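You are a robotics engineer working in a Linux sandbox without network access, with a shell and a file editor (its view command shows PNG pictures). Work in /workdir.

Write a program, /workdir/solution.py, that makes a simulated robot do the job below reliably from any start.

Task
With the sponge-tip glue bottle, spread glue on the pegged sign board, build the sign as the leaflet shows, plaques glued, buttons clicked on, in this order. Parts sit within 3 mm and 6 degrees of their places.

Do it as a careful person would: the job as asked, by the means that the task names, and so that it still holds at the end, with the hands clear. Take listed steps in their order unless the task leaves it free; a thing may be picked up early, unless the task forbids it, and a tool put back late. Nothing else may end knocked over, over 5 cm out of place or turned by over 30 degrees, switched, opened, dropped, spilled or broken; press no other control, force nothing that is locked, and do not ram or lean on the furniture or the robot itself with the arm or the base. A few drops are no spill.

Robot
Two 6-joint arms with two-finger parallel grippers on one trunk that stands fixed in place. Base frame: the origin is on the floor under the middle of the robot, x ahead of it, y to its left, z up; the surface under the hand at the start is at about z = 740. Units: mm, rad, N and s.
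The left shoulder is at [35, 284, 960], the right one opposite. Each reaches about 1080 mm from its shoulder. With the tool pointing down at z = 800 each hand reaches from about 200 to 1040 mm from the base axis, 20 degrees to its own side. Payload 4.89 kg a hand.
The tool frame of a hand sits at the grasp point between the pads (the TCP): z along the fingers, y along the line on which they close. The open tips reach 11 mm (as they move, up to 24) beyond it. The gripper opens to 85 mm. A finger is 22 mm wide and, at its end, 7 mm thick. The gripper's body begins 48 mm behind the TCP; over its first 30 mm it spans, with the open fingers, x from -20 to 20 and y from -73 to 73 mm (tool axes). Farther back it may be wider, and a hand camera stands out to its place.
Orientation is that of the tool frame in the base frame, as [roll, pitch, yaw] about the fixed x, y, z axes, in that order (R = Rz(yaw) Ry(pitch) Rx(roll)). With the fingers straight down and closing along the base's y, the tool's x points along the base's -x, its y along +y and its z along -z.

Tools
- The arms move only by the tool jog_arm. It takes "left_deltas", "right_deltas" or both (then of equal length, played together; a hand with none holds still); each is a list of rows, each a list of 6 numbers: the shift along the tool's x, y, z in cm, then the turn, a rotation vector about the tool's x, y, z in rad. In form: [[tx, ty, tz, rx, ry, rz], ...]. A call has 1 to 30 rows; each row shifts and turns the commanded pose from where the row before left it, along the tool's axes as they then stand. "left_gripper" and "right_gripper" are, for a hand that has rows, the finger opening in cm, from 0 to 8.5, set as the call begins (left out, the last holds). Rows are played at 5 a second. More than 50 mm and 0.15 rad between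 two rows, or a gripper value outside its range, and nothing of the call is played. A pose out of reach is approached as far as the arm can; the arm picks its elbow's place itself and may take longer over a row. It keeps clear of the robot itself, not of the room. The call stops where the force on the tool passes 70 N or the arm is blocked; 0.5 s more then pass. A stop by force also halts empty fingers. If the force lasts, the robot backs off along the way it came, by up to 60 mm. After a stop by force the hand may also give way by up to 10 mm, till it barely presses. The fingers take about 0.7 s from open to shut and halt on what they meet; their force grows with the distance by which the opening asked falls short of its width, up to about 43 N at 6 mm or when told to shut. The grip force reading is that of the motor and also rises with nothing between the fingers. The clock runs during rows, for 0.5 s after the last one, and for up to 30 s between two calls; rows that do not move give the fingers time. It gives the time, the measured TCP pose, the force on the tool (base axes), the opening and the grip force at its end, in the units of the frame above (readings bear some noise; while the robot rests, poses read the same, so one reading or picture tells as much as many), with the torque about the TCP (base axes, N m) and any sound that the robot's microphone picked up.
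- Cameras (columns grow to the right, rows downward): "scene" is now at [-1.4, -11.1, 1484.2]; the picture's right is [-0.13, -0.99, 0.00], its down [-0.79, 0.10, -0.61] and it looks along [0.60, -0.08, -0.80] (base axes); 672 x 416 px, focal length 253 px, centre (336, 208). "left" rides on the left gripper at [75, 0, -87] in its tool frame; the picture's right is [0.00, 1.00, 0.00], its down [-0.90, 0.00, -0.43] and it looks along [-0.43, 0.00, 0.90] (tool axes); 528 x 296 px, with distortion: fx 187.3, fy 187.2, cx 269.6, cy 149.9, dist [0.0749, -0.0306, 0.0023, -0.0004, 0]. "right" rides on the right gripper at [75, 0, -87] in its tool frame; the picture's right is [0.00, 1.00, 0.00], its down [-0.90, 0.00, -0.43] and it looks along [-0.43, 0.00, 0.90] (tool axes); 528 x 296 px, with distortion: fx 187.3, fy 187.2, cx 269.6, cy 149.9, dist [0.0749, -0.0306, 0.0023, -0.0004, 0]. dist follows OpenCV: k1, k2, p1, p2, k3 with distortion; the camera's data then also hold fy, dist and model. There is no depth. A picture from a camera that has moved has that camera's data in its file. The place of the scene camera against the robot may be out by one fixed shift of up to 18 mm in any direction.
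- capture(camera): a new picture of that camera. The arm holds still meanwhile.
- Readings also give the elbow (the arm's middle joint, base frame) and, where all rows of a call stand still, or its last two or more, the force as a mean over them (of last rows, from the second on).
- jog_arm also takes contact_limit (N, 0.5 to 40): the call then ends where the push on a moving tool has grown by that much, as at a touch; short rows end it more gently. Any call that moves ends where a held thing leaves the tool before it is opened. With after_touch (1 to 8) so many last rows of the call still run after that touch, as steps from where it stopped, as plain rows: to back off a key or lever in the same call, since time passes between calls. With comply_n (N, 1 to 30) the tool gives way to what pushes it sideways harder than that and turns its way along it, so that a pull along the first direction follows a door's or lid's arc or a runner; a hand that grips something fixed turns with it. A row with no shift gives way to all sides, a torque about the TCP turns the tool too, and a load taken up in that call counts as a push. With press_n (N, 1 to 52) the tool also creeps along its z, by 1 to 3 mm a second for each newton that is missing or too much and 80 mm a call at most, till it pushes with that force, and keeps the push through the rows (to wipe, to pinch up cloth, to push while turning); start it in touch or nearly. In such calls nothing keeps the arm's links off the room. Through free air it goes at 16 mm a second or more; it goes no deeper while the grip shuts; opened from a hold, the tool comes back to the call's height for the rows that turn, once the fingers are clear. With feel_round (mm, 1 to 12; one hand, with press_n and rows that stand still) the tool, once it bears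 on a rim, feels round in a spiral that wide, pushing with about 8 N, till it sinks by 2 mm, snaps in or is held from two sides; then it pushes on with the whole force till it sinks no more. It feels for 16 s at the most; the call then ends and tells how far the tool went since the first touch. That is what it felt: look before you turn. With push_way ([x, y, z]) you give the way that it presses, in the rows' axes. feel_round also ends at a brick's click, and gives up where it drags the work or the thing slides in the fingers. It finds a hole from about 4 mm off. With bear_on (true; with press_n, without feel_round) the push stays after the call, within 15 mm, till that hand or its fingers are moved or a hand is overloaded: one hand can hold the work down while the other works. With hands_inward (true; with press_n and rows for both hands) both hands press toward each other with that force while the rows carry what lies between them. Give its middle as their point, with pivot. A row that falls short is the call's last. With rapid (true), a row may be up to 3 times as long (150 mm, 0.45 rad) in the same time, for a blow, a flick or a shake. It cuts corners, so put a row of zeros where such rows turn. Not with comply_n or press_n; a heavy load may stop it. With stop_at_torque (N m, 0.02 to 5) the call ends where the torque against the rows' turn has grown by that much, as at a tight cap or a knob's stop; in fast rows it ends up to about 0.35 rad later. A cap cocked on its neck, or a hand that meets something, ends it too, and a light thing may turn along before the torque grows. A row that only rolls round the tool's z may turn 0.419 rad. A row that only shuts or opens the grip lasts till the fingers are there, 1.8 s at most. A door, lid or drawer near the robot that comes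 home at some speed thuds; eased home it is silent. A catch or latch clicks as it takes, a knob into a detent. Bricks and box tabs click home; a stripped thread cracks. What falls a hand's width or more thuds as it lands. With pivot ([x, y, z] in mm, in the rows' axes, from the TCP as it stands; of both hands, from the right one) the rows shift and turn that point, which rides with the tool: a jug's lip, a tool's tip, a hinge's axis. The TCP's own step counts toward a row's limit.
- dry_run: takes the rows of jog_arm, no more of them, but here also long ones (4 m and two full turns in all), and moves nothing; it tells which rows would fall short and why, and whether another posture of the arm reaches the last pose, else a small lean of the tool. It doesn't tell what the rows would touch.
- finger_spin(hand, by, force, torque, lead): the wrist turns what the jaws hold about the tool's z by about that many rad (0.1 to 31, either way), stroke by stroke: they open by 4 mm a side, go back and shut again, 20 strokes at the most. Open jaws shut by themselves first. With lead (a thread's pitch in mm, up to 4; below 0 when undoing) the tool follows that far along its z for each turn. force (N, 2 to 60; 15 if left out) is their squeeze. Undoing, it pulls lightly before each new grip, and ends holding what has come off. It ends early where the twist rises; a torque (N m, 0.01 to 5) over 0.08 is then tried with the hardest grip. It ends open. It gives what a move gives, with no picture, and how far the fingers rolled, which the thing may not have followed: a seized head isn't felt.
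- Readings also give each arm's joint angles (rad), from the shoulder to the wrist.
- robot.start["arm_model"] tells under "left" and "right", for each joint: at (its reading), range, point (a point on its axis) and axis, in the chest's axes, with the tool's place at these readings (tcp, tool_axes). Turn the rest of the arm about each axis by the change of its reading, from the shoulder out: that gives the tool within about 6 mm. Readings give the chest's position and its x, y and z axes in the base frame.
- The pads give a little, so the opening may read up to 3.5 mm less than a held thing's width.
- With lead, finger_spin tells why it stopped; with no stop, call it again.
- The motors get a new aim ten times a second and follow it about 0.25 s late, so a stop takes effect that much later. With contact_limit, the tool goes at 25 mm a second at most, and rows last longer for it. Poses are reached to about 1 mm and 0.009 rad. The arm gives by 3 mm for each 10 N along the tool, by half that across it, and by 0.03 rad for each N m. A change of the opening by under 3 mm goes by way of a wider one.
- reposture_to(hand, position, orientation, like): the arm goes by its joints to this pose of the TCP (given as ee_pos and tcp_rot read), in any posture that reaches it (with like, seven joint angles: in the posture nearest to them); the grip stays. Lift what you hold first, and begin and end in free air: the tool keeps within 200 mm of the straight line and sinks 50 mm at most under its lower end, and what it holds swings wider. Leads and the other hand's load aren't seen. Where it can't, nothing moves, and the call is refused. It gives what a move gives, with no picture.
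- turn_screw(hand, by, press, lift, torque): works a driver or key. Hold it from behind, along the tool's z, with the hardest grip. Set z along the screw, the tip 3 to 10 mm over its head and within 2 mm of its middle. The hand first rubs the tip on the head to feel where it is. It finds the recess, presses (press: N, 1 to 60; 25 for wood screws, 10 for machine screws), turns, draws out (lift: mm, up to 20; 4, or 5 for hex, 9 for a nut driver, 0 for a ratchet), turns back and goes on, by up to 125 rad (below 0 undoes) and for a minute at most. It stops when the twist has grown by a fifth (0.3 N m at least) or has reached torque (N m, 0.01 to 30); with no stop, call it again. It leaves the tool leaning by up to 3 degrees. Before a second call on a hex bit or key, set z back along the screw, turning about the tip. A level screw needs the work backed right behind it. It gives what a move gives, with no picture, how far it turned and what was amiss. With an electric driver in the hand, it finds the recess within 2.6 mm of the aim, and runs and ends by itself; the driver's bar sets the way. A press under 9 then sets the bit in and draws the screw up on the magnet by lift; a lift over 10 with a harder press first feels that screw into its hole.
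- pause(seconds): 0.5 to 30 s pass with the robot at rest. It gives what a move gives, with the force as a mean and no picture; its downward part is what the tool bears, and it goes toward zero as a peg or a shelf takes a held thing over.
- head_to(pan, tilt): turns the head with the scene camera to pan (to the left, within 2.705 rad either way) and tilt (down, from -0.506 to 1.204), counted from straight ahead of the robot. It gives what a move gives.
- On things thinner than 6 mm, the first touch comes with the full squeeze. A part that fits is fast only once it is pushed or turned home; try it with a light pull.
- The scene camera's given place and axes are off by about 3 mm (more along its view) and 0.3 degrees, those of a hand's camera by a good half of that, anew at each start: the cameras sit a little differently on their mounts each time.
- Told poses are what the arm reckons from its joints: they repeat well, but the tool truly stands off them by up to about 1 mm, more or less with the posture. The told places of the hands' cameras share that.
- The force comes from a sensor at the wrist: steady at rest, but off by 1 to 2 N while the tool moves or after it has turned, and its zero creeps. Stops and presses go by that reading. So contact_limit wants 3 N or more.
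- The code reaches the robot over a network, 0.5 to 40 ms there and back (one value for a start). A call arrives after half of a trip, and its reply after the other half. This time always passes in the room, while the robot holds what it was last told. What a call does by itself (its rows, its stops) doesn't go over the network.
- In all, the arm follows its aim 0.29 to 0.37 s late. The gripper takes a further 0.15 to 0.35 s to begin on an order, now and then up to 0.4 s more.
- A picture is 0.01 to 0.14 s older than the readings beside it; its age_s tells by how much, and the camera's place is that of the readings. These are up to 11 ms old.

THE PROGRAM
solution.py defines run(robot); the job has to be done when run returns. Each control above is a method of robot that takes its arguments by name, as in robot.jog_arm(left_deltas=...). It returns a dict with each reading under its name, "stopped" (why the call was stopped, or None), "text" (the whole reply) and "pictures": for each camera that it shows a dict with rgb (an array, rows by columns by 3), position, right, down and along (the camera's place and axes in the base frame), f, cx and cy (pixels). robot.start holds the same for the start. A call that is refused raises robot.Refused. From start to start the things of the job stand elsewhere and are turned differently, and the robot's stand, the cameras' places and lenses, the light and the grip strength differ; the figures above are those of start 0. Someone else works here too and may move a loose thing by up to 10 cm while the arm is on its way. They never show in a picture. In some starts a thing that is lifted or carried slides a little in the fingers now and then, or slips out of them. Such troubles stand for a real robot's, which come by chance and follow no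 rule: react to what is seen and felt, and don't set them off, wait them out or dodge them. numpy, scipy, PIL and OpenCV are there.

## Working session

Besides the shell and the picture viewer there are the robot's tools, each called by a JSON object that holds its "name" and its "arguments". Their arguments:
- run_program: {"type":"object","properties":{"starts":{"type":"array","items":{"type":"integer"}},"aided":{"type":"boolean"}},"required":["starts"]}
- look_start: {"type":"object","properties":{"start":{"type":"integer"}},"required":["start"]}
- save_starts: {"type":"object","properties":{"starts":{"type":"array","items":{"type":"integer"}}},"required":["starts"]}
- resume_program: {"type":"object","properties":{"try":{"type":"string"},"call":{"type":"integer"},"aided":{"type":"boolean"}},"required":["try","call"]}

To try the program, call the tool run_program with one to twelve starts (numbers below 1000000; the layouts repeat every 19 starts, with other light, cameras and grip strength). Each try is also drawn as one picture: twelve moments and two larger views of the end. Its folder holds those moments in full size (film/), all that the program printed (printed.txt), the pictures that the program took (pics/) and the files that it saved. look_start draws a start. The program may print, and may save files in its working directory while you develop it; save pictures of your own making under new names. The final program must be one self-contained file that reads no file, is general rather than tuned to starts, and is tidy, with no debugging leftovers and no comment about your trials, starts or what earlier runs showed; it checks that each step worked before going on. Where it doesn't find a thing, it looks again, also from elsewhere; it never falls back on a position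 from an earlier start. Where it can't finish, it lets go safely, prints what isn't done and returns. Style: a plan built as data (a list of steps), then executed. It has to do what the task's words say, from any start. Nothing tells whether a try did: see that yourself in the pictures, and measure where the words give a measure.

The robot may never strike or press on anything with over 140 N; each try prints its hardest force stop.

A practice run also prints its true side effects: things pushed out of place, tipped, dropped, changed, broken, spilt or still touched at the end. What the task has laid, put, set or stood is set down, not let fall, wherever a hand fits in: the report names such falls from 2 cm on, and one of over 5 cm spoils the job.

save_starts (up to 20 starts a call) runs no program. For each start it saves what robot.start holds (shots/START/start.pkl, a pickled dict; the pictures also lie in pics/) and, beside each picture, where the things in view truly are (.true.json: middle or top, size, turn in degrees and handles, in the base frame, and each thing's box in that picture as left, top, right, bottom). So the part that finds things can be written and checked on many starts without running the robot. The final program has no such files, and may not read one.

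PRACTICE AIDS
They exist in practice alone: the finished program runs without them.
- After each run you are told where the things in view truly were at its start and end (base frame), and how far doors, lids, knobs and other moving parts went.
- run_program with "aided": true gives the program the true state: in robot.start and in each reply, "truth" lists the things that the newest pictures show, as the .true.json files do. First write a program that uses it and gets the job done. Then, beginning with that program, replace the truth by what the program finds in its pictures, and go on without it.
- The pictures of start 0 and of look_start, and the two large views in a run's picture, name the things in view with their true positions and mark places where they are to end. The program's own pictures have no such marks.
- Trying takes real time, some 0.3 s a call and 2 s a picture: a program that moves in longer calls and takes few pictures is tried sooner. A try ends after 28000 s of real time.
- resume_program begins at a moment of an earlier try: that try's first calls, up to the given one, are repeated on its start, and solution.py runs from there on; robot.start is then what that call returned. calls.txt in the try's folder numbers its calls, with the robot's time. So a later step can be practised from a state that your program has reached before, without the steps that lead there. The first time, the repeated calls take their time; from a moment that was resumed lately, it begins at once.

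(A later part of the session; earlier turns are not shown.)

```bash
cd /workdir; cat src/60_arm.py src/70_table.py
```

```text
# ---------------------------------------------------------------------------------------------
# The arms
# ---------------------------------------------------------------------------------------------

class Setback(Exception):
    """A step didn't go as meant; it may be tried again after a new look round."""


STILL = [0.0] * 6
ROWS_A_SECOND = 5


class Arm:
    HAND_LENGTH, WRIST_LINK, SIDE_OFFSET, JOINT_RADIUS = 242.0, 100.0, 134.0, 56.0

    def __init__(self, robot, hand):
        self.robot, self.hand = robot, hand
        self.side = 1 if hand == "left" else -1
        self.base = np.add(robot.start["chest position"], robot.start["arm_model"][hand]["point"][0])
        self.parking = shift(*(self.base + (420, -55 * self.side, 330))) @ FINGERS_DOWN
        self.wall = abs(self.base[1]) + 130     # the y beyond which a wall may stand
        self.mount = np.eye(4)      # how the camera truly sits, against its told place
        self.held = None            # a Thing, posed in the tool frame
        self.taken_from = None      # the pose in which that lay
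        self.clicked = False
        self.read(robot.start)

    def read(self, reply):
        self.pose = shift(*reply[f"{self.hand}_ee_pos"])
        self.pose[:3, :3] = Rotation.from_euler("xyz", reply[f"{self.hand}_tcp_rot"]).as_matrix()
        self.opening, self.time = reply[f"{self.hand}_width"], reply["t"]
        self.clicked = self.clicked or any(word in str(reply.get("heard")) for word in ("snap", "click"))
        return reply

    def look(self):
        picture = self.robot.capture(camera=self.hand)["pictures"][self.hand]
        return View(picture, self.mount, self.pose, self.opening)

    def links(self, pose):
        """The middles of the three wrist joints, from the hand back, and the elbow's axis."""
        wrist = place_of(pose) - self.HAND_LENGTH * pose[:3, 2]
        x, y = (wrist - self.base)[:2]
        aside = self.side * self.SIDE_OFFSET
        heading = np.arctan2(y, x) + np.arcsin(aside / max(np.hypot(x, y), 135))
        axis = np.array([-np.sin(heading), np.cos(heading), 0])
        bend = wrist - self.WRIST_LINK * unit(np.cross(pose[:3, 2], axis))
        return np.array([wrist, bend, bend + aside * axis]), axis

    def roll(self, pose):
        """The angle of the last joint."""
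        axis = self.links(pose)[1]
        return np.arctan2(axis @ pose[:3, 0], axis @ pose[:3, 1])

    def ease(self, pose):
        """How far, in about mm, a pose is within reach and keeps off trunk, other arm and wall."""
        wrist, _, forearm = self.links(pose)[0]
        stretch = norm(forearm - self.base)
        across = np.clip((-self.side * wrist[1] - 120) / 2, 0, 35)
        return min(800 - stretch, stretch - 170, norm((wrist - self.base)[:2]) - 285,
                   300 * (2.95 - abs(self.roll(pose))), apply(pose, CAMERA_IN_TOOL)[0] - 140,
                   pose[0, 3] - 73 * abs(pose[0, 1]) - 60 * pose[0, 2] - 160,
                   wrist[0] - 220 - across, self.wall - self.JOINT_RADIUS - forearm[1])

    def line(self, start, end, step=45.0, turn_step=0.14):
        """Poses after start up to end. The wrist rolls the way that its range allows."""
        roll = self.roll(end) - self.roll(start)
        change = offset(start, end @ turn(z=-roll))
        angle = norm(change[3:] + roll * start[:3, 2])
        count = int(max(norm(change[:3]) / step, 1.05 * angle / turn_step)) + 1
        return [nudged(start, share * change) @ turn(z=share * roll)
                for share in np.arange(1, count + 1) / count]

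    def play(self, rows, opening=None, **options):
        """Plays rows; any stop but an awaited touch is a setback."""
        if opening is not None:
            options[f"{self.hand}_gripper"] = float(np.clip(opening, 0, WIDE_OPEN)) / 10
        for first in range(0, len(rows), 30):
            options[f"{self.hand}_deltas"] = rows[first:first + 30]
            reply = self.read(self.robot.jog_arm(**options))
            stop = reply["stopped"] or ""
            if "as was asked" in stop or "feel_round" in options or ("held" in stop and not self.held):
                break
            if stop or "out of reach" in reply["text"]:
                raise Setback(stop or "a pose is out of reach")
        return reply

    def follow(self, poses, **options):
        steps = [inv(a) @ b for a, b in zip([self.pose] + poses, poses)]
        return self.play([[*map(float, place_of(step) / 10), *map(float, rotvec(step))]
                          for step in steps], **options)

    def go(self, goal, step=45.0, **options):
        return self.follow(self.line(self.pose, goal, step), **options)

    def rise(self, by):
        """After a press the arm's aim lies below the tool, so a first move may fall short."""
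        goal = shift(z=by) @ self.pose
        for _ in range(3):
            if goal[2, 3] > self.pose[2, 3] + 6:
                self.follow(self.line(self.pose, goal, 20) + [goal])

    def touch_down(self, by, force, step=2.5):
        """Sinks by up to that much; tells whether the tool met something."""
        return bool(self.go(shift(z=-by) @ self.pose, step, contact_limit=force)["stopped"])

    def press(self, force, poses, **options):
        """Goes through the poses while pushing straight down."""
        way = [float(value) for value in -self.pose[2, :3]]
        return self.follow(poses, press_n=force, push_way=way, **options)

    def grip(self, opening):
        self.play([STILL], opening)

    def settle(self, goal, points, tolerance=0.25):
        """Brings the tool to a pose so that the points (tool frame) are within the tolerance.

        The joints stick in small moves, so it comes in from a way off and then corrects.
        """
        run_up = nudged(goal, (1.5, 1.5, 4, 0, 0, 0.02))
        for attempt in range(9):
            approach = self.line(self.pose, run_up) + [run_up] + self.line(run_up, goal, 1.5)
            self.follow([goal, goal] if attempt % 5 else approach)
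            misses = norm((apply(self.pose, points) - apply(goal, points))[:, :2], axis=1)
            if misses.max() < tolerance + 0.04 * attempt:
                break


# ---------------------------------------------------------------------------------------------
# What is on the table, and moving about above it
# ---------------------------------------------------------------------------------------------

def camera_over(x, y, z, yaw=0.0):
    """The tool pose that has the hand camera at a place, looking nearly straight down."""
    return shift(x, y, z) @ turn(z=yaw) @ turn(y=0.35) @ FINGERS_DOWN @ shift(*-CAMERA_IN_TOOL)


def relief(points, floor=TABLE_Z):
    """A map of the points' heights, to be indexed with cells."""
    heights = np.full((450, 450), floor, np.float32)
    np.maximum.at(heights, cells(points), points[:, 2])
    return heights


def cells(points):
    indices = np.clip((points[..., :2] + (0, 900)) // 4, 0, 449).astype(int)
    return indices[..., 0], indices[..., 1]


class Workplace:
    """Knows where things are, and moves one arm at a time clear of them."""

    def __init__(self, robot):
        self.robot = robot
        self.left, self.right = self.arms = Arm(robot, "left"), Arm(robot, "right")
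        self.board = None               # the board's pose
        self.sign = BOARD.shape         # the board with what is on it
        self.mounted = []               # Things, posed on the board
        self.loose, self.leaflet = [], None
        self.middle = None              # of the area that the kit lies in
        self.mats = np.zeros((0, 3))
        self.surveys = 0

    def on_board(self):
        return [Thing(part.kind, self.board @ part.pose) for part in self.mounted]

    def obstacles(self, without=None):
        if self.board is None or self.leaflet is None:
            return np.zeros((0, 3))
        things = [Thing(BOARD, self.board), self.leaflet] + self.on_board() + self.loose
        return np.vstack([thing.cloud() for thing in things if thing is not without])

    def is_over_board(self, thing):
        return (np.abs(apply(inv(self.board), thing.cloud()))[:, :2] < BOARD.half[:2] - 2).all(1).any()

    def tall_things(self, without=None):
        return [(thing.kind.shape, thing.pose) for thing in self.loose
                if thing.kind in (BOTTLE, CUP) and thing is not without]

    # Moving

    def safe_heights(self, arm, poses, opening, margin, floor=15):
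        """For each pose, the least height of the tool at which it clears everything."""
        heights = cv2.dilate(relief(self.obstacles(), TABLE_Z + floor),
                             cv2.getStructuringElement(cv2.MORPH_ELLIPSE, (9, 9)))
        body = np.vstack([gripper_cloud(opening), gripper_cloud(arm.opening)]
                         + ([arm.held.cloud()] if arm.held else []))
        clouds = [np.vstack([apply(pose, body), *(arm.links(pose)[0][:, None] + CORNERS * (32, 32, 50))])
                  for pose in poses]
        return np.array([pose[2, 3] + (heights[cells(cloud)] - cloud[:, 2]).max() + margin
                         for pose, cloud in zip(poses, clouds)])

    def raised(self, arm, pose, opening=WIDE_OPEN):
        return at_height(pose, max(pose[2, 3], *self.safe_heights(arm, [pose], opening, 13)))

    def route(self, arm, goal, opening):
        """A way up, across and down to the goal. A load goes low, round tall things if it can."""
        step, turn_step = (45, 0.25) if arm.held else (66, 0.33)
        margin = 12 + (min(arm.held.kind.half.max() / 5, 12) if arm.held else 0)
        line = [arm.pose] + arm.line(arm.pose, goal, step / 3, turn_step / 3)
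        aside = np.cross(unit(place_of(goal) - place_of(arm.pose)), UP)
        shares = np.linspace(0, 1, len(line))
        slope = 0.7 * np.maximum(np.abs(shares - shares[:, None]) * len(line) * step / 3 - step, 0)
        floor = 15 if arm.held or gap(arm.pose, goal) < 30 else 100
        routes = []
        for detour in (0, 60, -60, 130, -130, 200, -200):
            poses = [shift(*(detour * np.sin(PI * share) * aside)) @ pose
                     for share, pose in zip(shares, line)]
            if detour and (abs(detour) > gap(arm.pose, goal) or not self.covers(poses[len(line) // 2])):
                continue
            heights = (self.safe_heights(arm, poses, opening, margin, floor) - slope).max(1)
            poses = [at_height(pose, max(pose[2, 3], z)) for pose, z in zip(poses, heights)]
            if min(map(arm.ease, poses)) >= min(arm.ease(arm.pose), 0) - 8:
                routes.append(((heights.max() if arm.held else 0) + 0.1 * abs(detour), poses))
        if not routes:
            raise Setback("no way there for the arm")
        poses = min(routes, key=lambda route: route[0])[1]
        across = poses[:1]
        for pose in poses[1:]:
            change = offset(across[-1], pose)
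            if max(norm(change[:3]) / step, norm(change[3:]) / turn_step) > 0.75 or pose is poses[-1]:
                across.append(pose)
        up = arm.line(arm.pose, poses[0]) + poses[:1] if poses[0][2, 3] > arm.pose[2, 3] + 2 else []
        down = poses[-1:] + arm.line(poses[-1], goal) if poses[-1][2, 3] > goal[2, 3] + 2 else []
        return up + across[1:] + down + [goal]

    def covers(self, pose):
        """Whether a pose is over the area that the kit lies in."""
        return self.middle is None or (np.abs(pose[:2, 3] - self.middle) < (175, 520)).all()

    def travel(self, arm, goal, opening=None):
        """Takes a tool to a pose, once the other arm is out of the way."""
        if goal is not arm.parking:
            self.park(self.left if arm is self.right else self.right)
        poses = self.route(arm, goal, arm.opening if opening is None else opening)
        arm.follow(poses, opening=opening, rapid=True)

    def park(self, arm):
        if norm(place_of(arm.pose) - place_of(arm.parking)) > 25:
            self.travel(arm, arm.parking)

    def look_from(self, arm, poses):
        """Takes a view at each pose, or at the nearest one that the arm reaches with ease."""
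        views = []
        for pose in (self.raised(arm, pose) for pose in poses):
            inward = unit(((520, 180 * arm.side, 0) - place_of(pose)) * (1, 1, 0))
            nearby = (self.raised(arm, shift(*(by * inward)) @ pose) for by in range(0, 151, 25))
            pose = next((pose for pose in nearby if arm.ease(pose) > 10), None)
            if pose is not None:
                self.travel(arm, pose, WIDE_OPEN)
                views.append(arm.look())
        return views

    # Looking

    def seek(self, kind, places, low, high):
        """Looks from above all that may stand on the table, until the thing is found."""
        views = []
        for x, y, yaw in places:
            arm = self.left if y > 70 else self.right
            views += self.look_from(arm, [camera_over(x, y, TABLE_Z + 400, -arm.side * yaw)])
            found = discover(Chart(views, low, high), kind, 1, [], TABLE_Z) if len(views) > 1 else []
            if found and found[0].score > 0.47:
                return found[0]
        raise Setback(f"the {kind.name} isn't in sight")

    def find_board_and_leaflet(self):
        """The sign's top is the end of the board that points away from the robot."""
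        places = [(450, -80, 0), (650, 0, 0), (800, 100, 1.5), (500, 150, 1.5), (500, -200, 1.5)]
        pose = self.seek(BOARD, places, (200, -350), (950, 350)).pose
        x, y = self.middle = pose[:2, 3]
        self.left.wall = y + HALF_TABLE
        self.board = (shift(x, y, TABLE_Z + BOARD_HEIGHT)
                      @ turn(z=wrap(yaw_of(pose) + PI / 2, PI) - PI / 2))
        places = [(x + 220, y - 170, 1.4), (x + 220, 60, 1.4), (x + 150, y, 0), (x + 200, 150, 1.4)]
        self.leaflet = self.seek(LEAFLET, places, (x + 150, y - 400), (x + 420, y + 400))

    def calibrate(self, arm):
        """Calibrates a hand's camera on the board's pegs, and returns the views."""
        views = self.look_from(arm, [
            self.board @ shift(y=y, z=125) @ turn(z=yaw) @ turn(y=pitch) @ FINGERS_DOWN
            for y, yaw, pitch in ((90, 0, 0.4), (-110, 0, -0.2), (-20, PI / 2, 0.2),
                                  (-110, PI, 0.4), (90, PI, -0.2))])
        rough = identify(views, BOARD, self.board, lean=0.002)
        arm.mount, pose = calibrate(views, BOARD.shape, rough.pose)
        if len(views) < 4 or identify(views, BOARD, pose, lean=0.002).score < 0.5:
            raise Setback("the board isn't where it was seen")
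        self.board = shift(*place_of(pose)) @ turn(z=yaw_of(pose))
        return views

    def side_views(self, arm, offsets):
        """Views of one side of the kit's area; each survey takes them from other places."""
        dx, dy, yaw = ((0, 0, 0), (45, 70, 0.5), (-35, -60, -0.5))[self.surveys % 3]
        return self.look_from(arm, [
            camera_over(*(self.middle + (x + dx, arm.side * (y + dy))), TABLE_Z + 260, -arm.side * yaw)
            for x, y in offsets])

    def look_round(self, calibrating=False):
        """Surveys the table, and again from elsewhere while something is unaccounted for."""
        for attempt in range(2):
            self.survey(calibrating and not attempt)
            if len(self.loose + self.mounted) == sum(kind.count for kind in LOOSE_KINDS):
                break

    def survey(self, calibrating):
        """Finds all the loose things anew."""
        views = []
        for arm in sorted(self.arms, key=lambda arm: arm.pose[2, 3]):
            views += self.calibrate(arm) if calibrating else self.side_views(arm, [(arm.side * 100, 0)])
            views += self.side_views(arm, [(-130, 240), (-60, 430), (90, 230), (200, 400)])
        self.surveys += 1
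        chart = Chart(views, self.middle - (260, 600), self.middle + (340, 600))
        if not calibrating:
            self.find_sign(chart)
        self.mats = chart.rectangles("mat", TABLE_Z + MAT_THICKNESS)
        earlier, self.loose = self.loose, []
        chart.blank(self.on_board())
        for kind in LOOSE_KINDS:
            wanted = kind.count - sum(part.kind is kind for part in self.mounted)
            for ground in (TABLE_Z + 4, self.board[2, 3] + 18):
                found = discover(chart, kind, wanted, self.loose + self.on_board(), ground,
                                 [thing.pose for thing in earlier if thing.kind is kind])
                self.loose, wanted = self.loose + found, wanted - len(found)
                chart.blank(found if kind is not BOTTLE else [])

    def fit_sign(self, views, pose, reaches=(4, 3, 2, 1.5, 1.2)):
        found = fit(views, self.sign, pose, (3, 3, 0.3, 0.001, 0.001, 0.02), reaches[:-2],
                    behind=self.tall_things())
        return fit(views, self.sign, pose, (3, 3, 0.3, 0.001, 0.001, 0.02), reaches[-2:],
                   behind=self.tall_things(), start=found.pose)

    def find_sign(self, chart):
        """Finds the board again, by its pegs or by the parts on it."""
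        def best_of(poses):
            return max((self.fit_sign(showing(chart.views, BOARD, pose), pose) for pose in poses),
                       key=lambda found: found.belief)
        guesses = [self.board, *chart.seeds(BOARD, TABLE_Z, 3)]
        for kind in {part.kind for part in self.mounted} - {SNOWFLAKE, BUTTON}:
            guesses += [seed @ inv(part.pose) for seed in chart.seeds(kind, TABLE_Z + 16, kind.count)
                        for part in self.mounted if part.kind is kind for seed in (seed, seed @ turn(z=PI))]
        guesses += [pose @ turn(z=PI) for pose in guesses[1:4]]
        found = best_of(at_height(pose, self.board[2, 3]) for pose in guesses
                        if abs(wrap(yaw_of(pose) - yaw_of(self.board))) < PI / 2)
        if found.score < 0.35:
            raise Setback("the board isn't in sight")
        self.move_board(found.pose)

    def move_board(self, pose):
        self.board = shift(*pose[:2, 3], self.board[2, 3]) @ turn(z=yaw_of(pose))
```

```bash
cd /workdir; cat src/80_hands.py
```

```text
# ---------------------------------------------------------------------------------------------
# Picking things up and setting them down
# ---------------------------------------------------------------------------------------------

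@dataclass
class Grasp:
    merit: float
    arm: Arm
    thing: Thing
    hold: np.ndarray    # the tool's pose in the thing's frame
    width: float


class Handling(Workplace):

    def __init__(self, robot):
        super().__init__(robot)
        self.last_grasp = None      # (arm, tool pose)
        self.failed_grasps = []

    def around(self, pose, without=None):
        """The obstacles near a pose, the mats included."""
        points = np.vstack([self.obstacles(without), self.mats])
        return points[norm(points[:, :2] - pose[:2, 3], axis=1) < 220]

    def merit(self, arm, tool, width, points):
        """How good a pose is for closing or opening the fingers: by room round them and by reach."""
        ease = min(arm.ease(tool), arm.ease(shift(z=60) @ tool))
        lowest = min(apply(tool @ pose, CORNERS * half)[:, 2].min() for pose, half in gripper_boxes(width))
        if ease < 3 or lowest < TABLE_Z - 1 or arm.links(tool)[0][:, 2].min() < TABLE_Z + 105:
            return -np.inf
        room = min(clearance(tool, width, points) - 1, clearance(tool, width + 6, points))
        if room < -3:
            return -np.inf
        failures = sum(hand is arm and norm(offset(pose, tool) / (12, 12, 12, 0.4, 0.4, 0.4)) < 1
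                       for hand, pose in self.failed_grasps if gap(pose, tool) < 12)
        return (min(room, 2.5) + min(room, 10) / 10 + min(ease, 60) / 40 - 1.5 * failures
                - abs(arm.roll(tool)) / 10 - norm(place_of(tool) - arm.base) / 1000
                - 2 * abs(tool[2, 1]) - 0.5 * abs(tool[2, 0]))

    def best_turn(self, arm, kind, pose, hold, width, points):
        """The best of the holds that are alike for a kind of thing at a pose, with its merit."""
        return max(((self.merit(arm, pose @ spin @ hold, width, points), spin)
                    for spin in kind.turns()), key=lambda option: option[0])

    def best_grasp(self, things, arms, holds):
        """The best grasp, if any; holds(arm, thing) lists (hold, width, merit for what follows)."""
        grasps = []
        for arm, thing in itertools.product(arms, things):
            points = self.around(thing.pose, thing)
            for hold, width, later in holds(arm, thing):
                if later > -np.inf:
                    merit, spin = self.best_turn(arm, thing.kind, thing.pose, hold, width, points)
                    grasps.append(Grasp(merit + later, arm, thing, spin @ hold, width))
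        return max((grasp for grasp in grasps if grasp.merit > -np.inf),
                   key=lambda grasp: grasp.merit, default=None)

    def all_of(self, kind):
        things = [thing for thing in self.loose if thing.kind is kind]
        if not things:
            raise Setback(f"no {kind.name} is in sight")
        return things

    def laid_flat(self, kind, pose):
        """The nearest pose in which a thing rests flat on the table, a mat or the board."""
        levels = self.board[2, 3] - np.array([0, BOARD_HEIGHT - MAT_THICKNESS, BOARD_HEIGHT])
        z = min(levels + kind.half[2], key=lambda level: abs(level - pose[2, 3]))
        return shift(*pose[:2, 3], z) @ turn(z=yaw_of(pose))

    def refit(self, thing, views):
        """Updates a thing's pose from close views; tells whether the last one shows it there."""
        if not views:
            return False
        kind, behind = thing.kind, self.tall_things(thing)
        found = identify(views, kind, thing.pose, behind, lean=0.1)
        flat = self.laid_flat(kind, found.pose)
        if tilt_of(found.pose) < 0.07 and abs(flat[2, 3] - found.pose[2, 3]) < 3.1:
            flat = fit(views, kind.shape, flat, (3, 3, 0.1, 1e-3, 1e-3, 0.03), (3, 2, 1.5, 1.2), None, behind)
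            found.pose = flat.pose if flat.score > found.score - 0.08 else found.pose
        elsewhere = identify(views[-1:], kind, found.pose, behind, alone=True)
        there = confirm(views[-1], kind, found.pose, behind)
        if there.belief < 0.3 or there.score < elsewhere.score - 0.25:
            return False
        thing.pose = found.pose
        return True

    def find_again(self, arm, thing):
        """Seeks a thing round the place from which it has gone."""
        x, y = thing.pose[:2, 3]
        others = [other for other in self.loose if other is not thing] + self.on_board()
        views = self.look_from(arm, [camera_over(x + dx, y + dy, TABLE_Z + 270)
                                     for dx, dy in ((-30, 40), (80, -40))])
        chart = Chart(views, (x - 250, y - 250), (x + 250, y + 250))
        chart.blank(others)
        found = discover(chart, thing.kind, 1, others) if views else []
        if not found or found[0].score < 0.4:
            raise Setback(f"the {thing.kind.name} has gone")
        thing.pose = found[0].pose

    def inspect(self, arm, thing, tool):
        """Looks at a thing from both sides above a tool pose; returns the views that have it in sight."""
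        along = apply(inv(tool), thing.cloud())[:, 0]
        camera = along.mean() + (105 if thing.kind is BOTTLE else max(20, np.ptp(along) / 2 - 25))
        views = self.look_from(arm, [shift(z=95) @ tool @ shift(camera - CAMERA_IN_TOOL[0], aside)
                                     for aside in (55, -55)])
        return [view for view in views if showing([view], thing.kind, thing.pose, least=0.45)]

    def take(self, things, holds):
        """Picks up one of the things in a hold that suits what follows; returns the arm.

        If none lies so that it can be, one is first carried or dragged to a better place.
        """
        def any_holds(arm, thing):
            return [(hold, width, max(later, -5)) for hold, width, later in holds(arm, thing)]

        for _ in range(6):
            grasp = self.best_grasp(things, self.arms, holds)
            makeshift = None if grasp else self.best_grasp(things, self.arms, any_holds)
            if grasp and self.pick_up(grasp, holds):
                return grasp.arm
            if makeshift and self.pick_up(makeshift, any_holds):
                things = [self.put_aside(makeshift.arm, holds)]
            if not grasp and not makeshift:
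                self.drag_out(things)
        raise Setback(f"the {things[0].kind.name} can't be picked up")

    def pick_up(self, grasp, holds):
        """Goes for a grasp, looking on the way; tells whether the thing was there to be taken."""
        arm, thing = grasp.arm, grasp.thing
        self.last_grasp = arm, thing.pose @ grasp.hold
        views = self.inspect(arm, thing, thing.pose @ grasp.hold)
        if views and not self.refit(thing, views):
            self.find_again(arm, thing)
            return False
        grasp = self.best_grasp([thing], [arm], holds)
        if grasp is None:
            return False
        tool, points = thing.pose @ grasp.hold, self.around(thing.pose, thing)
        opening = grasp.width + np.clip(clearance(tool, grasp.width, points), 5, 14)
        self.last_grasp = arm, tool
        self.travel(arm, self.raised(arm, tool, opening), opening)
        if not self.refit(thing, views + [arm.look()]):
            self.find_again(arm, thing)
            return False
        aim = min((thing.pose @ spin @ grasp.hold for spin in thing.kind.turns()),
                  key=lambda pose: norm(offset(tool, pose)[3:]))
        if gap(aim, tool) > 6 or norm(offset(tool, aim)[3:]) > 0.3:
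            return False
        self.close_on(arm, thing, aim, grasp.width)
        return True

    def close_on(self, arm, thing, tool, width):
        arm.settle(at_height(tool, arm.pose[2, 3] - 4), [(0, 0, 20)], 0.7)
        if arm.touch_down(arm.pose[2, 3] - tool[2, 3], 6, step=4):
            if arm.pose[2, 3] > tool[2, 3] + 2.5:
                raise Setback(f"the fingers met something beside the {thing.kind.name}")
            arm.rise(1.0)
        arm.grip(0)
        if not width - 4.5 < arm.opening < width + 2.5:
            arm.grip(width + 12)
            raise Setback(f"the fingers missed the {thing.kind.name}")
        # The pads have centred the thing between them, and left it as it lay otherwise.
        held = inv(tool) @ thing.pose
        held[[0, 2], 3] = place_of(inv(arm.pose) @ thing.pose)[[0, 2]]
        arm.held, arm.taken_from = Thing(thing.kind, held), thing.pose
        self.loose.remove(thing)
        arm.rise(10)

    def look_at_load(self, arm):
        """Finds how the load sits in the fingers. Returns the view, with the load masked."""
        view, kind, pose = arm.look(), arm.held.kind, arm.pose @ arm.held.pose
        spread = (1.5, 1.5, 0.25, 0.003, 0.003, 0.05 if kind.folds else 0.003)
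        found = fit([view], kind.shape, pose, spread, (3, 2, 1.5, 1.2))
        slid = identify([view], kind, pose, lean=0.15, alone=True)
        found = slid if slid.score > found.score + 0.08 else found
        if found.score < 0.35:
            raise Setback(f"the {kind.name} has shifted in the fingers")
        arm.held.pose = inv(arm.pose) @ found.pose
        view.cover(apply(found.pose, kind.cloud))
        return view

    def room_and_ground(self, without=None):
        """Maps of the distance to the nearest thing, and of the height of table and mats."""
        free = np.uint8(relief(self.obstacles(without), 0) == 0)
        ground = cv2.morphologyEx(relief(self.mats), cv2.MORPH_CLOSE, np.ones((3, 3)))
        return 4 * cv2.distanceTransform(free, cv2.DIST_L2, 5), ground

    def free_places(self, kind, lies, near, room_wanted=40):
        """Poses in which a thing would rest in one of the ways; level, roomy and near ones first."""
        room, ground = self.room_and_ground()
        edges = cv2.morphologyEx(ground, cv2.MORPH_GRADIENT, np.ones((5, 5)))
        steps = np.array(list(itertools.product(range(-600, 601, 15), repeat=2)))
        spots = near[:2, 3] + steps
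        spots = spots[(np.abs(spots - self.middle - (30, 0)) < (180, 480)).all(1) | ~steps.any(1)]
        places = []
        for lie in lies:
            cloud = apply(lie, kind.cloud)
            points = spots[:, None] + cloud[::3, :2]
            overhang = np.maximum(self.middle[0] - 190 - points[..., 0].min(1), 0)
            least_room = room[cells(points)].min(1)
            costs = (norm(spots - near[:2, 3], axis=1) + 50 * edges[cells(points)].max(1)
                     + 10 * overhang - 15 * np.minimum(least_room, room_wanted))
            heights = ground[cells(points)].max(1) - cloud[:, 2].min()
            places += [(costs[i], shift(*spots[i], heights[i]) @ lie) for i in np.flatnonzero(least_room > 6)]
        return [pose for _, pose in sorted(places, key=lambda place: place[0])]

    def drag_out(self, things):
        """Slides a thing that no hand can pinch toward open space, with the shut fingers on its top."""
        def touches(arm, thing):
            cloud, move = thing.cloud(), self.way_out(thing)
            top = shift(*thing.pose[:2, 3], np.percentile(cloud[:, 2], 85))
            points = self.around(move @ top, thing)
            for yaw, pitch in itertools.product(np.arange(12) * PI / 6, (0, 0.3, -0.3, 0.6, -0.6)):
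                tool = (top @ turn(z=yaw) @ turn(y=pitch) @ shift(-11 * np.sign(pitch), 0, tip_reach(0))
                        @ FINGERS_DOWN)
                yield min(self.merit(arm, pose, 0, points) for pose in (tool, move @ tool)), tool, move
        (merit, tool, move), arm, thing = max(
            ((touch, arm, thing) for arm in self.arms for thing in things for touch in touches(arm, thing)),
            key=lambda option: option[0][0])
        if merit == -np.inf or (thing.kind is BOTTLE and is_upright(thing.pose)):
            raise Setback(f"no hand can get at the {thing.kind.name}")
        self.last_grasp = arm, tool
        self.travel(arm, self.raised(arm, tool, 30), 30)
        if self.refit(thing, [arm.look()]):
            arm.grip(0)
            if arm.touch_down(arm.pose[2, 3] - tool[2, 3] + 8, 4, step=3):
                arm.press(8, [arm.pose] * 2 + arm.line(arm.pose, move @ arm.pose, 3))
                thing.pose = move @ thing.pose
            arm.rise(30)
        self.find_again(arm, thing)

    def way_out(self, thing):
        """A shift that takes a thing toward easy reach, clear of others and not against a mat's edge."""
        room, ground = self.room_and_ground(thing)
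        cloud, easy = thing.cloud(), self.easy_place(thing.pose)

        def worth(move):
            path = cloud + np.linspace(0.2, 1, 9)[:, None, None] * place_of(move)
            climbs = ground[cells(path)].max() > np.percentile(cloud[:, 2], 15) + 4
            return (min(room[cells(path[-1])].min(), 25) - 6 * (room[cells(path)].min(1) < 2).sum()
                    - 40 * climbs - 0.5 * gap(move @ thing.pose, easy))
        return max((shift(length * np.cos(angle), length * np.sin(angle))
                    for length in (35, 55, 75) for angle in np.arange(24) * PI / 12), key=worth)

    def set_down(self, arm, tool, leeway=6.0):
        """Lowers the load at a tool pose till it rests, lets go and returns it."""
        self.travel(arm, shift(z=leeway + 6) @ tool)
        arm.touch_down(2 * leeway + 8, 3.5, step=2)
        return self.let_go(arm, 5)

    def let_go(self, arm, wider):
        self.loose.append(Thing(arm.held.kind, arm.pose @ arm.held.pose))
        arm.held = None
        arm.grip(arm.opening + wider)
        arm.rise(35)
        return self.loose[-1]

    def put_aside(self, arm, holds=None):
        """Sets the load down at a free place, upright if it can, and where the holds can get at it."""
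        kind, pose = arm.held.kind, arm.taken_from
        for lie in (turn(z=yaw_of(pose)), moved_to(pose, np.zeros(3))):
            lies = [turn(z=yaw) @ lie for yaw in np.arange(8) * PI / 4]
            for place in self.free_places(kind, lies, self.easy_place(pose) if holds else pose)[:700:7]:
                tool = place @ inv(arm.held.pose)
                if self.merit(arm, tool, arm.opening, self.around(place)) > 1.5 and (
                        not holds or self.best_grasp([Thing(kind, place)], self.arms, holds)):
                    return self.set_down(arm, tool)
        raise Setback(f"there is no room for the {kind.name}")

    def easy_place(self, pose):
        """A place in easy reach of the hands, on that pose's side of the board."""
        x, y = self.middle
        return shift(max(x, 450), y + 230 * np.sign(pose[1, 3] - y))

    def tool_for(self, arm, pose):
        """The best tool pose that has the load at a pose, or at one just like it."""
        hold = inv(arm.held.pose)
        merit, spin = self.best_turn(arm, arm.held.kind, pose, hold, arm.opening, self.around(pose))
        if merit == -np.inf:
            raise Setback(f"the hand can't take the {arm.held.kind.name} there as it holds it")
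        return pose @ spin @ hold
```

```bash
cd /workdir; cat src/90_job.py
```

```text
# ---------------------------------------------------------------------------------------------
# The job
# ---------------------------------------------------------------------------------------------

STROKE_ASIDE, STROKE_END = 21.0, 47.0   # the glue runs on both sides of a row of pegs
STROKE_LEANS = 0.04, 0.07, -0.05        # of the bottle, for a first pass and for further ones
STALE_AFTER = 215.0                     # seconds, after which no plaque is fetched for that glue
PITCHES = 0.25, -0.25, 0.5, -0.5        # leans of the hand, for parts that are hard to reach
HOVER = 14.0                            # from a part to the pegs' tips, for the last look


class Job(Handling):

    def __init__(self, robot):
        super().__init__(robot)
        self.glued_at = dict.fromkeys(ROWS, -np.inf)    # for each row that has no plaque yet
        self.bottle_home = None

    def get_bearings(self):
        self.leaflet = None
        self.find_board_and_leaflet()
        self.look_round(calibrating=True)

    def follow_board(self, view):
        """The board is loose, so each close view of it is used to keep track of it."""
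        found = self.fit_sign([view], self.board)
        if found.score < 0.4:
            raise Setback("the board has moved")
        self.move_board(found.pose)

    def clear_board(self, wanted):
        """Takes off the board what has come to lie on it, but for the kind that is wanted next."""
        for thing in [thing for thing in self.loose if self.is_over_board(thing)]:
            if thing.kind is BOTTLE and wanted is not BOTTLE:
                self.put_bottle_back()
            elif thing.kind is not wanted and thing.kind.grips:
                self.put_aside(self.take([thing], self.part_holds(thing.kind, shift(z=60))))

    # Glue

    def bottle_holds(self, arm, bottle):
        for pitch in (0, 0.45, -0.45, 0.8, -0.8, 1.25, -1.25, 1.57, -1.57, 2.0, -2.0):
            hold = shift(z=11) @ turn(y=pitch) @ FINGERS_DOWN @ shift(z=-14)
            yield hold, 33, self.gluing_hold(arm, hold)[0] - 3 * abs(pitch)

    def gluing_hold(self, arm, hold):
        """Turns a hold so that the bottle can only swing along a stroke, not toward the pegs."""
        hold = turn(z=np.arctan2(hold[0, 1], hold[1, 1])) @ hold
        ends = [self.bottle_at(x, y) for x in (STROKE_END, -STROKE_END) for y in (115, -115)]
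        points = self.around(self.board, *[thing for thing in self.loose if thing.kind is BOTTLE])
        return max(((min(self.merit(arm, end @ option, 33, points) for end in ends), option)
                    for option in (hold, turn(z=PI) @ hold)), key=lambda option: option[0])

    def bottle_at(self, x, y, lean=0.0):
        """The bottle's pose with its sponge at a place on the board."""
        return self.board @ shift(x, y) @ turn(y=lean) @ shift(z=BOTTLE.half[2])

    def glue_age(self, row):
        return max(arm.time for arm in self.arms) - self.glued_at[row]

    def spread_glue(self):
        """Spreads glue wherever a plaque is still to go and the glue isn't fresh."""
        self.clear_board(BOTTLE)
        arm = self.take(self.all_of(BOTTLE), self.bottle_holds)
        if self.bottle_home is None:
            self.bottle_home = arm.taken_from
        for row in [row for row in self.glued_at if self.glue_age(row) > 90]:
            for y in (row + STROKE_ASIDE, row - STROKE_ASIDE):
                if not any(self.stroke(arm, y, lean) > 0.8 for lean in STROKE_LEANS):
                    raise Setback("the sponge leaves too little glue")
            self.glued_at[row] = arm.time

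    def put_bottle_back(self):
        for _ in range(5):
            arm = next((arm for arm in self.arms if arm.held), None)
            if arm:
                self.stand_bottle(arm)
            bottle = self.all_of(BOTTLE)[0]
            if not is_upright(bottle.pose) or self.is_over_board(bottle):
                self.take([bottle], self.bottle_holds)
            elif arm is None or self.refit(bottle, self.inspect(arm, bottle, shift(z=-35) @ arm.pose)):
                return
            else:
                self.find_again(arm, bottle)
        raise Setback("the bottle doesn't stay standing")

    def stroke(self, arm, y, lean):
        """Draws the sponge along the board, away from the camera; returns the share that got glue."""
        hold = self.gluing_hold(arm, inv(arm.held.pose))[1]
        way = np.sign(hold[0, 0])
        start = self.bottle_at(way * STROKE_END, y, -way * lean)
        self.travel(arm, shift(z=32) @ start @ hold)
        self.follow_board(self.look_at_load(arm))
        seen = inv(arm.held.pose)
        hold = turn(z=np.arctan2(*seen[:2, 1]) - np.arctan2(*hold[:2, 1])) @ seen
        arm.settle(shift(z=22) @ start @ hold, [place_of(arm.held.pose)], 0.7)
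        if not arm.touch_down(34, 3, step=3.5):
            raise Setback("the sponge didn't meet the board")
        arm.held.pose = inv(arm.pose) @ at_height(arm.pose @ arm.held.pose, start[2, 3])
        end = shift(*(-2 * way * STROKE_END * self.board[:3, 0])) @ arm.pose
        arm.press(6, [arm.pose] + arm.line(arm.pose, end, 5))
        arm.rise(32)
        view = arm.look()
        view.cover(apply(arm.pose, arm.held.cloud()))
        return self.glue_share(view, y)

    def glue_share(self, view, y):
        """How much of a stroke's line looks yellower than the bare board beside it."""
        lines = [[(x, y + aside, 0.5) for x in range(-40, 41, 4)] for aside in (-9, 9, -1.5, 1.5)]
        pixels = view.project(apply(self.board, lines))
        colours = sample(view.image, pixels) + 0.04
        yellowness = np.log(colours[..., :2].mean(2) / colours[..., 2])
        in_view = sample(view.clear, pixels).min(0) > 0.99
        wet = yellowness[2:].max(0) > np.median(yellowness[:2]) + 0.03
        return (wet & in_view).sum() / max(in_view.sum(), 8)

    def stand_bottle(self, arm):
        """Puts the bottle back where it stood, or into its stand if it was found tipped over."""
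        stands = [thing.pose for thing in self.loose if thing.kind is CUP]
        home = self.bottle_home
        place = self.free_places(BOTTLE, [np.eye(4)], home, room_wanted=8)[0]
        if stands and (tilt_of(home) > 0.2 or gap(place, home) > 46 or gap(stands[0], home) < 15):
            place = shift(z=BOTTLE.half[2] - CUP.half[2]) @ stands[0]
        place = place_of(place)
        self.travel(arm, shift(z=42) @ self.tool_for(arm, shift(*place)))
        self.look_at_load(arm)
        tool = shift(*place) @ turn(z=yaw_of(arm.pose @ arm.held.pose)) @ inv(arm.held.pose)
        arm.settle(shift(z=37) @ tool, [place_of(arm.held.pose)], 0.7)
        if not arm.touch_down(47, 4, step=3) or arm.pose[2, 3] > tool[2, 3] + 10:
            raise Setback("the bottle didn't come to stand")
        self.let_go(arm, 25)

    # Parts

    def part_holds(self, kind, place):
        """The ways to hold a part, by how well they let it be put in its place."""
        pose = self.board @ place
        points = self.around(pose)
        options = {arm: [] for arm in self.arms}
        styles = [(depth, 0) for depth in kind.depths] + [(kind.depths[0], pitch) for pitch in PITCHES]
        for arm, (rank, (x, y, angle, width)), (depth, pitch), flip in itertools.product(
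                self.arms, enumerate(kind.grips), styles, (0, PI) if kind.folds == 2 else (0,)):
            hold = (shift(x, y, kind.half[2] - depth + 11 * abs(np.sin(pitch))) @ turn(z=angle + flip)
                    @ turn(y=pitch) @ shift(z=tip_reach(width)) @ FINGERS_DOWN)
            merit = self.best_turn(arm, kind, pose, hold, width, points)[0]
            unseen_end = kind is LONG_RAIL and hold[1, 0] * y <= 0
            options[arm].append((hold, width, merit - 0.4 * rank - 0.8 * unseen_end - 6 * abs(pitch)
                                 - 0.8 * (depth != kind.depths[0])))
        return lambda arm, part: options[arm] if is_upright(part.pose) else self.tipping_holds(part)

    def fetch(self, kind, place):
        """Picks up a part right side up, turning one over first if need be; returns the arm."""
        for _ in range(6):
            parts = self.all_of(kind)
            arm = self.take(list(filter(self.is_over_board, parts)) or parts, self.part_holds(kind, place))
            if is_upright(arm.taken_from):
                return arm
            self.tip_over(arm)
        raise Setback(f"the {kind.name} doesn't come to stand")

    @staticmethod
    def tipping_holds(part):
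        """Holds from above, at the pads' corner, with the camera where the part's top leans."""
        lie = turn(y=tilt_of(part.pose))
        cloud = apply(lie, part.kind.cloud)
        for angle, merit in ((PI, -tilt_of(lie)), (PI / 2, -5), (-PI / 2, -5)):
            width = np.ptp(apply(turn(z=-angle), cloud)[:, 1])
            for lift in (2.5, 5):
                yield (inv(lie) @ turn(z=angle) @ shift(-5, 0, cloud[:, 2].min() + lift + tip_reach(width))
                       @ FINGERS_DOWN, width, merit - lift / 3)

    def tip_over(self, arm):
        """Sets the load down turned so far toward upright that it tips on to its next side."""
        lean = turn(y=min(tilt_of(arm.taken_from), 1.08)) @ FINGERS_DOWN
        lean = shift(*-place_of(lean @ arm.held.pose)[:2], -apply(lean, arm.held.cloud())[:, 2].min()) @ lean
        options = []
        kind = arm.held.kind
        for place in self.free_places(kind, [np.eye(4)], shift(*self.middle + (0, 270 * arm.side)))[:60:3]:
            spot = place_of(place) - kind.half * UP
            points = self.around(shift(*spot))
            tools = [shift(*spot) @ turn(z=yaw) @ lean for yaw in np.arange(12) * PI / 6]
            heights = self.safe_heights(arm, tools, arm.opening, -20)
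            options += [(self.merit(arm, tool, arm.opening, points), tool)
                        for tool, height in zip(tools, heights) if height < tool[2, 3]]
        merit, tool = max(options, key=lambda option: option[0], default=(-np.inf, None))
        if merit == -np.inf:
            raise Setback(f"there is no room to turn the {arm.held.kind.name} over")
        part = self.set_down(arm, tool)
        self.find_again(arm, part)

    def seat_for(self, kind, place, pose):
        """A place on the board, turned as a part at that pose is."""
        return min((place @ spin for spin in kind.turns()),
                   key=lambda seat: norm(offset(self.board @ seat, pose)[3:]))

    def threaded(self, kind, place):
        """The loose part, if any, that already is on the pegs of a place."""
        for part in self.all_of(kind):
            error = offset(self.board @ self.seat_for(kind, place, part.pose), part.pose)
            if norm(error[:2]) < 2.5 and norm(error[3:]) < (0.15 if kind.folds else 0.4):
                return part
        return None

    def glue_on(self, kind, place, force):
        """Mounts a plaque, with new glue if the old has begun to dry."""
        row = place[1, 3]
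        if self.glue_age(row) > STALE_AFTER and not self.threaded(kind, place):
            self.spread_glue()
            self.put_bottle_back()
        self.mount(kind, place, force)
        del self.glued_at[row]

    def mount(self, kind, place, force):
        """Puts a part on its pegs, unless it is on them, presses it home and checks how it sits."""
        self.clear_board(kind)
        part, home = self.threaded(kind, place), False
        if part is None:
            arm = self.fetch(kind, place)
            home = self.press_home(arm, kind, self.thread(arm, place), force)
            if kind is PLAQUE and not any(self.sticks(arm, force) for _ in range(2)):
                self.glued_at[place[1, 3]] = -np.inf
                arm.rise(25)
                raise Setback("the glue doesn't hold the plaque")
            part = self.let_go(arm, 6)
        if not home:
            arm = self.tamp(part, place, 1.5 * force)
        self.check_seat(arm, part, place)

    def sticks(self, arm, force):
        """Tells by a light pull whether the board comes with the plaque; then presses it again."""
        start = arm.pose[2, 3]
        for _ in range(9):
            pull = -arm.go(shift(z=2) @ arm.pose)[f"{arm.hand}_ft_force"][2]
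            if pull > 3.5 or arm.pose[2, 3] > start + 4:
                break
        stuck = pull > 2.8
        if not stuck:
            view = arm.look()
            lifted, at_rest = (confirm(view, BOARD, shift(z=by) @ self.board).score
                               for by in (arm.pose[2, 3] - start, 0))
            stuck = lifted > at_rest
        arm.press(force, [arm.pose] * 12)
        return stuck

    def thread(self, arm, place):
        """Lowers the load over its pegs. Returns the tool's height for when it is home."""
        kind = arm.held.kind
        seat = inv(self.board) @ self.tool_for(arm, self.board @ place) @ arm.held.pose
        tips = apply(inv(seat), [(x, y, height) for x, y, _, height in PEGS])
        tips = tips[(np.abs(tips[:, :2]) < kind.half[:2]).all(1)]
        depth = tips[:, 2].max() + kind.half[2]

        def tool_at(height):
            return shift(z=height) @ self.board @ seat @ inv(arm.held.pose)

        def is_on():
            return arm.pose[2, 3] < tool_at(depth - 3)[2, 3]

        for attempt in range(5):
            self.travel(arm, tool_at(depth + HOVER))
            self.follow_board(self.look_at_load(arm))
            arm.settle(tool_at(depth + 2.5), apply(arm.held.pose, tips - depth * UP))
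            arm.clicked = False
            arm.touch_down(depth + 5, 8)
            if attempt and not is_on():
                arm.press(10, [arm.pose] * 3, feel_round=3)
            if is_on():
                return tool_at(0)[2, 3]
        raise Setback(f"the {kind.name} doesn't go on its pegs")

    @staticmethod
    def press_home(arm, kind, height, force):
        """Tells whether the part went all the way down, or clicked if it is a button."""
        arm.press(force, [arm.pose] * (18 if kind is PLAQUE else 6))
        return arm.clicked if kind is BUTTON else abs(arm.pose[2, 3] - height) < 2

    def tamp(self, part, place, force):
        """Pushes a part down its pegs with the fingertips, and returns the arm that did."""
        def on_top(arm, thing):
            for x, y, angle, width in part.kind.grips:
                for flip in (0, PI):
                    yield (shift(x, y, part.kind.half[2] + tip_reach(width - 16)) @ turn(z=angle + flip)
                           @ FINGERS_DOWN, width - 16, -np.hypot(x, y) / 20)
        part.pose = self.board @ self.seat_for(part.kind, place, part.pose)
        grasp = self.best_grasp([part], self.arms, on_top)
        if grasp is None:
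            raise Setback(f"no hand can press the {part.kind.name}")
        arm, tool = grasp.arm, part.pose @ grasp.hold
        self.travel(arm, shift(z=38) @ tool, grasp.width)
        arm.settle(shift(z=30) @ tool, [(0, 0, 20)], 0.7)
        arm.touch_down(33, 6, step=3)
        if not self.press_home(arm, part.kind, tool[2, 3], force) and abs(arm.pose[2, 3] - tool[2, 3]) > 1.5:
            raise Setback(f"the {part.kind.name} doesn't go home")
        arm.rise(35)
        return arm

    def check_seat(self, arm, part, place):
        view, seat = arm.look(), self.seat_for(part.kind, place, part.pose)
        self.follow_board(view)
        if confirm(view, part.kind, self.board @ seat).belief < 0.35:
            raise Setback(f"the {part.kind.name} doesn't sit right")
        self.loose.remove(part)
        self.mounted.append(Thing(part.kind, seat))
        self.sign += part.kind.shape.placed(seat)

    # Setbacks

    def free_hands(self):
        """Sets down what is held, and lifts the hands clear."""
        self.failed_grasps += [self.last_grasp] if self.last_grasp else []
        for arm in self.arms:
            if arm.held:
                arm.read(arm.robot.pause(seconds=1.0))
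            if arm.held and arm.opening < 5:
                self.let_go(arm, 5)
            if arm.held:
                (self.stand_bottle if arm.held.kind is BOTTLE else self.put_aside)(arm)
            if arm.pose[2, 3] < TABLE_Z + 130:
                arm.rise(TABLE_Z + 140 - arm.pose[2, 3])

    def lower_loads(self):
        """Sets down, right where it is, a load that found no better place."""
        for arm in self.arms:
            if arm.held:
                arm.touch_down(arm.pose[2, 3] - TABLE_Z, 4)
                self.let_go(arm, 10)

    def withdraw(self):
        for arm in self.arms:
            self.park(arm)


@dataclass
class Step:
    text: str
    action: object
    arguments: tuple = ()


def make_plan():
    """The job in the leaflet's order."""
    def parts(kinds, places, force):
        return [Step(f"put on {kind.name} {i + 1} of {len(places)}", Job.mount,
                     (kind, shift(*place), force))
                for i, (kind, place) in enumerate(zip(itertools.cycle(kinds), places))]
    return [
        Step("find the board and the parts", Job.get_bearings),
        Step("spread the glue", Job.spread_glue),
        Step("put the bottle back", Job.put_bottle_back),
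        *parts([PLAQUE], [(0, y, 4) for y in ROWS], 15),
        *parts([SNOWFLAKE], [(0, y, 5) for y in (47, -47)], 8),
        *parts([RED_H, GREEN_H], [(-27, y, 14) for y in ROWS], 12),
        *parts([RED_O, GREEN_O], [(27, y, 14) for y in ROWS], 12),
        *parts([SHORT_RAIL], [(0, y, 10) for y in (147, -147)], 12),
        *parts([LONG_RAIL], [(x, 0, 10) for x in (-72, 72)], 12),
        *parts([BUTTON], [(x, y, 27) for x in (-72, 72) for y in (143, -143)], 20),
        Step("take the hands away", Job.withdraw),
    ]


def execute(job, step, attempts=6):
    """Does a step, with a new look round after each setback. Returns the last one, if it fails."""
    trouble = None
    for attempt in range(attempts):
        try:
            if attempt and step.action is not Job.get_bearings:
                job.free_hands()
                job.look_round()
            return step.action(job, *step.arguments)
        except (Setback, job.robot.Refused) as setback:
            trouble = setback
    return trouble


def run(robot):
    job, plan = Job(robot), make_plan()
    for done, step in enumerate(plan):
        trouble = execute(job, step)
        if trouble:
            for action in (Job.free_hands, Job.lower_loads, Job.withdraw):
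                execute(job, Step("leave things safe", action), attempts=1)
            print(f"Stopped: {trouble}. Not done: {'; '.join(step.text for step in plan[done:])}.")
            return
    print("The sign is built.")
```

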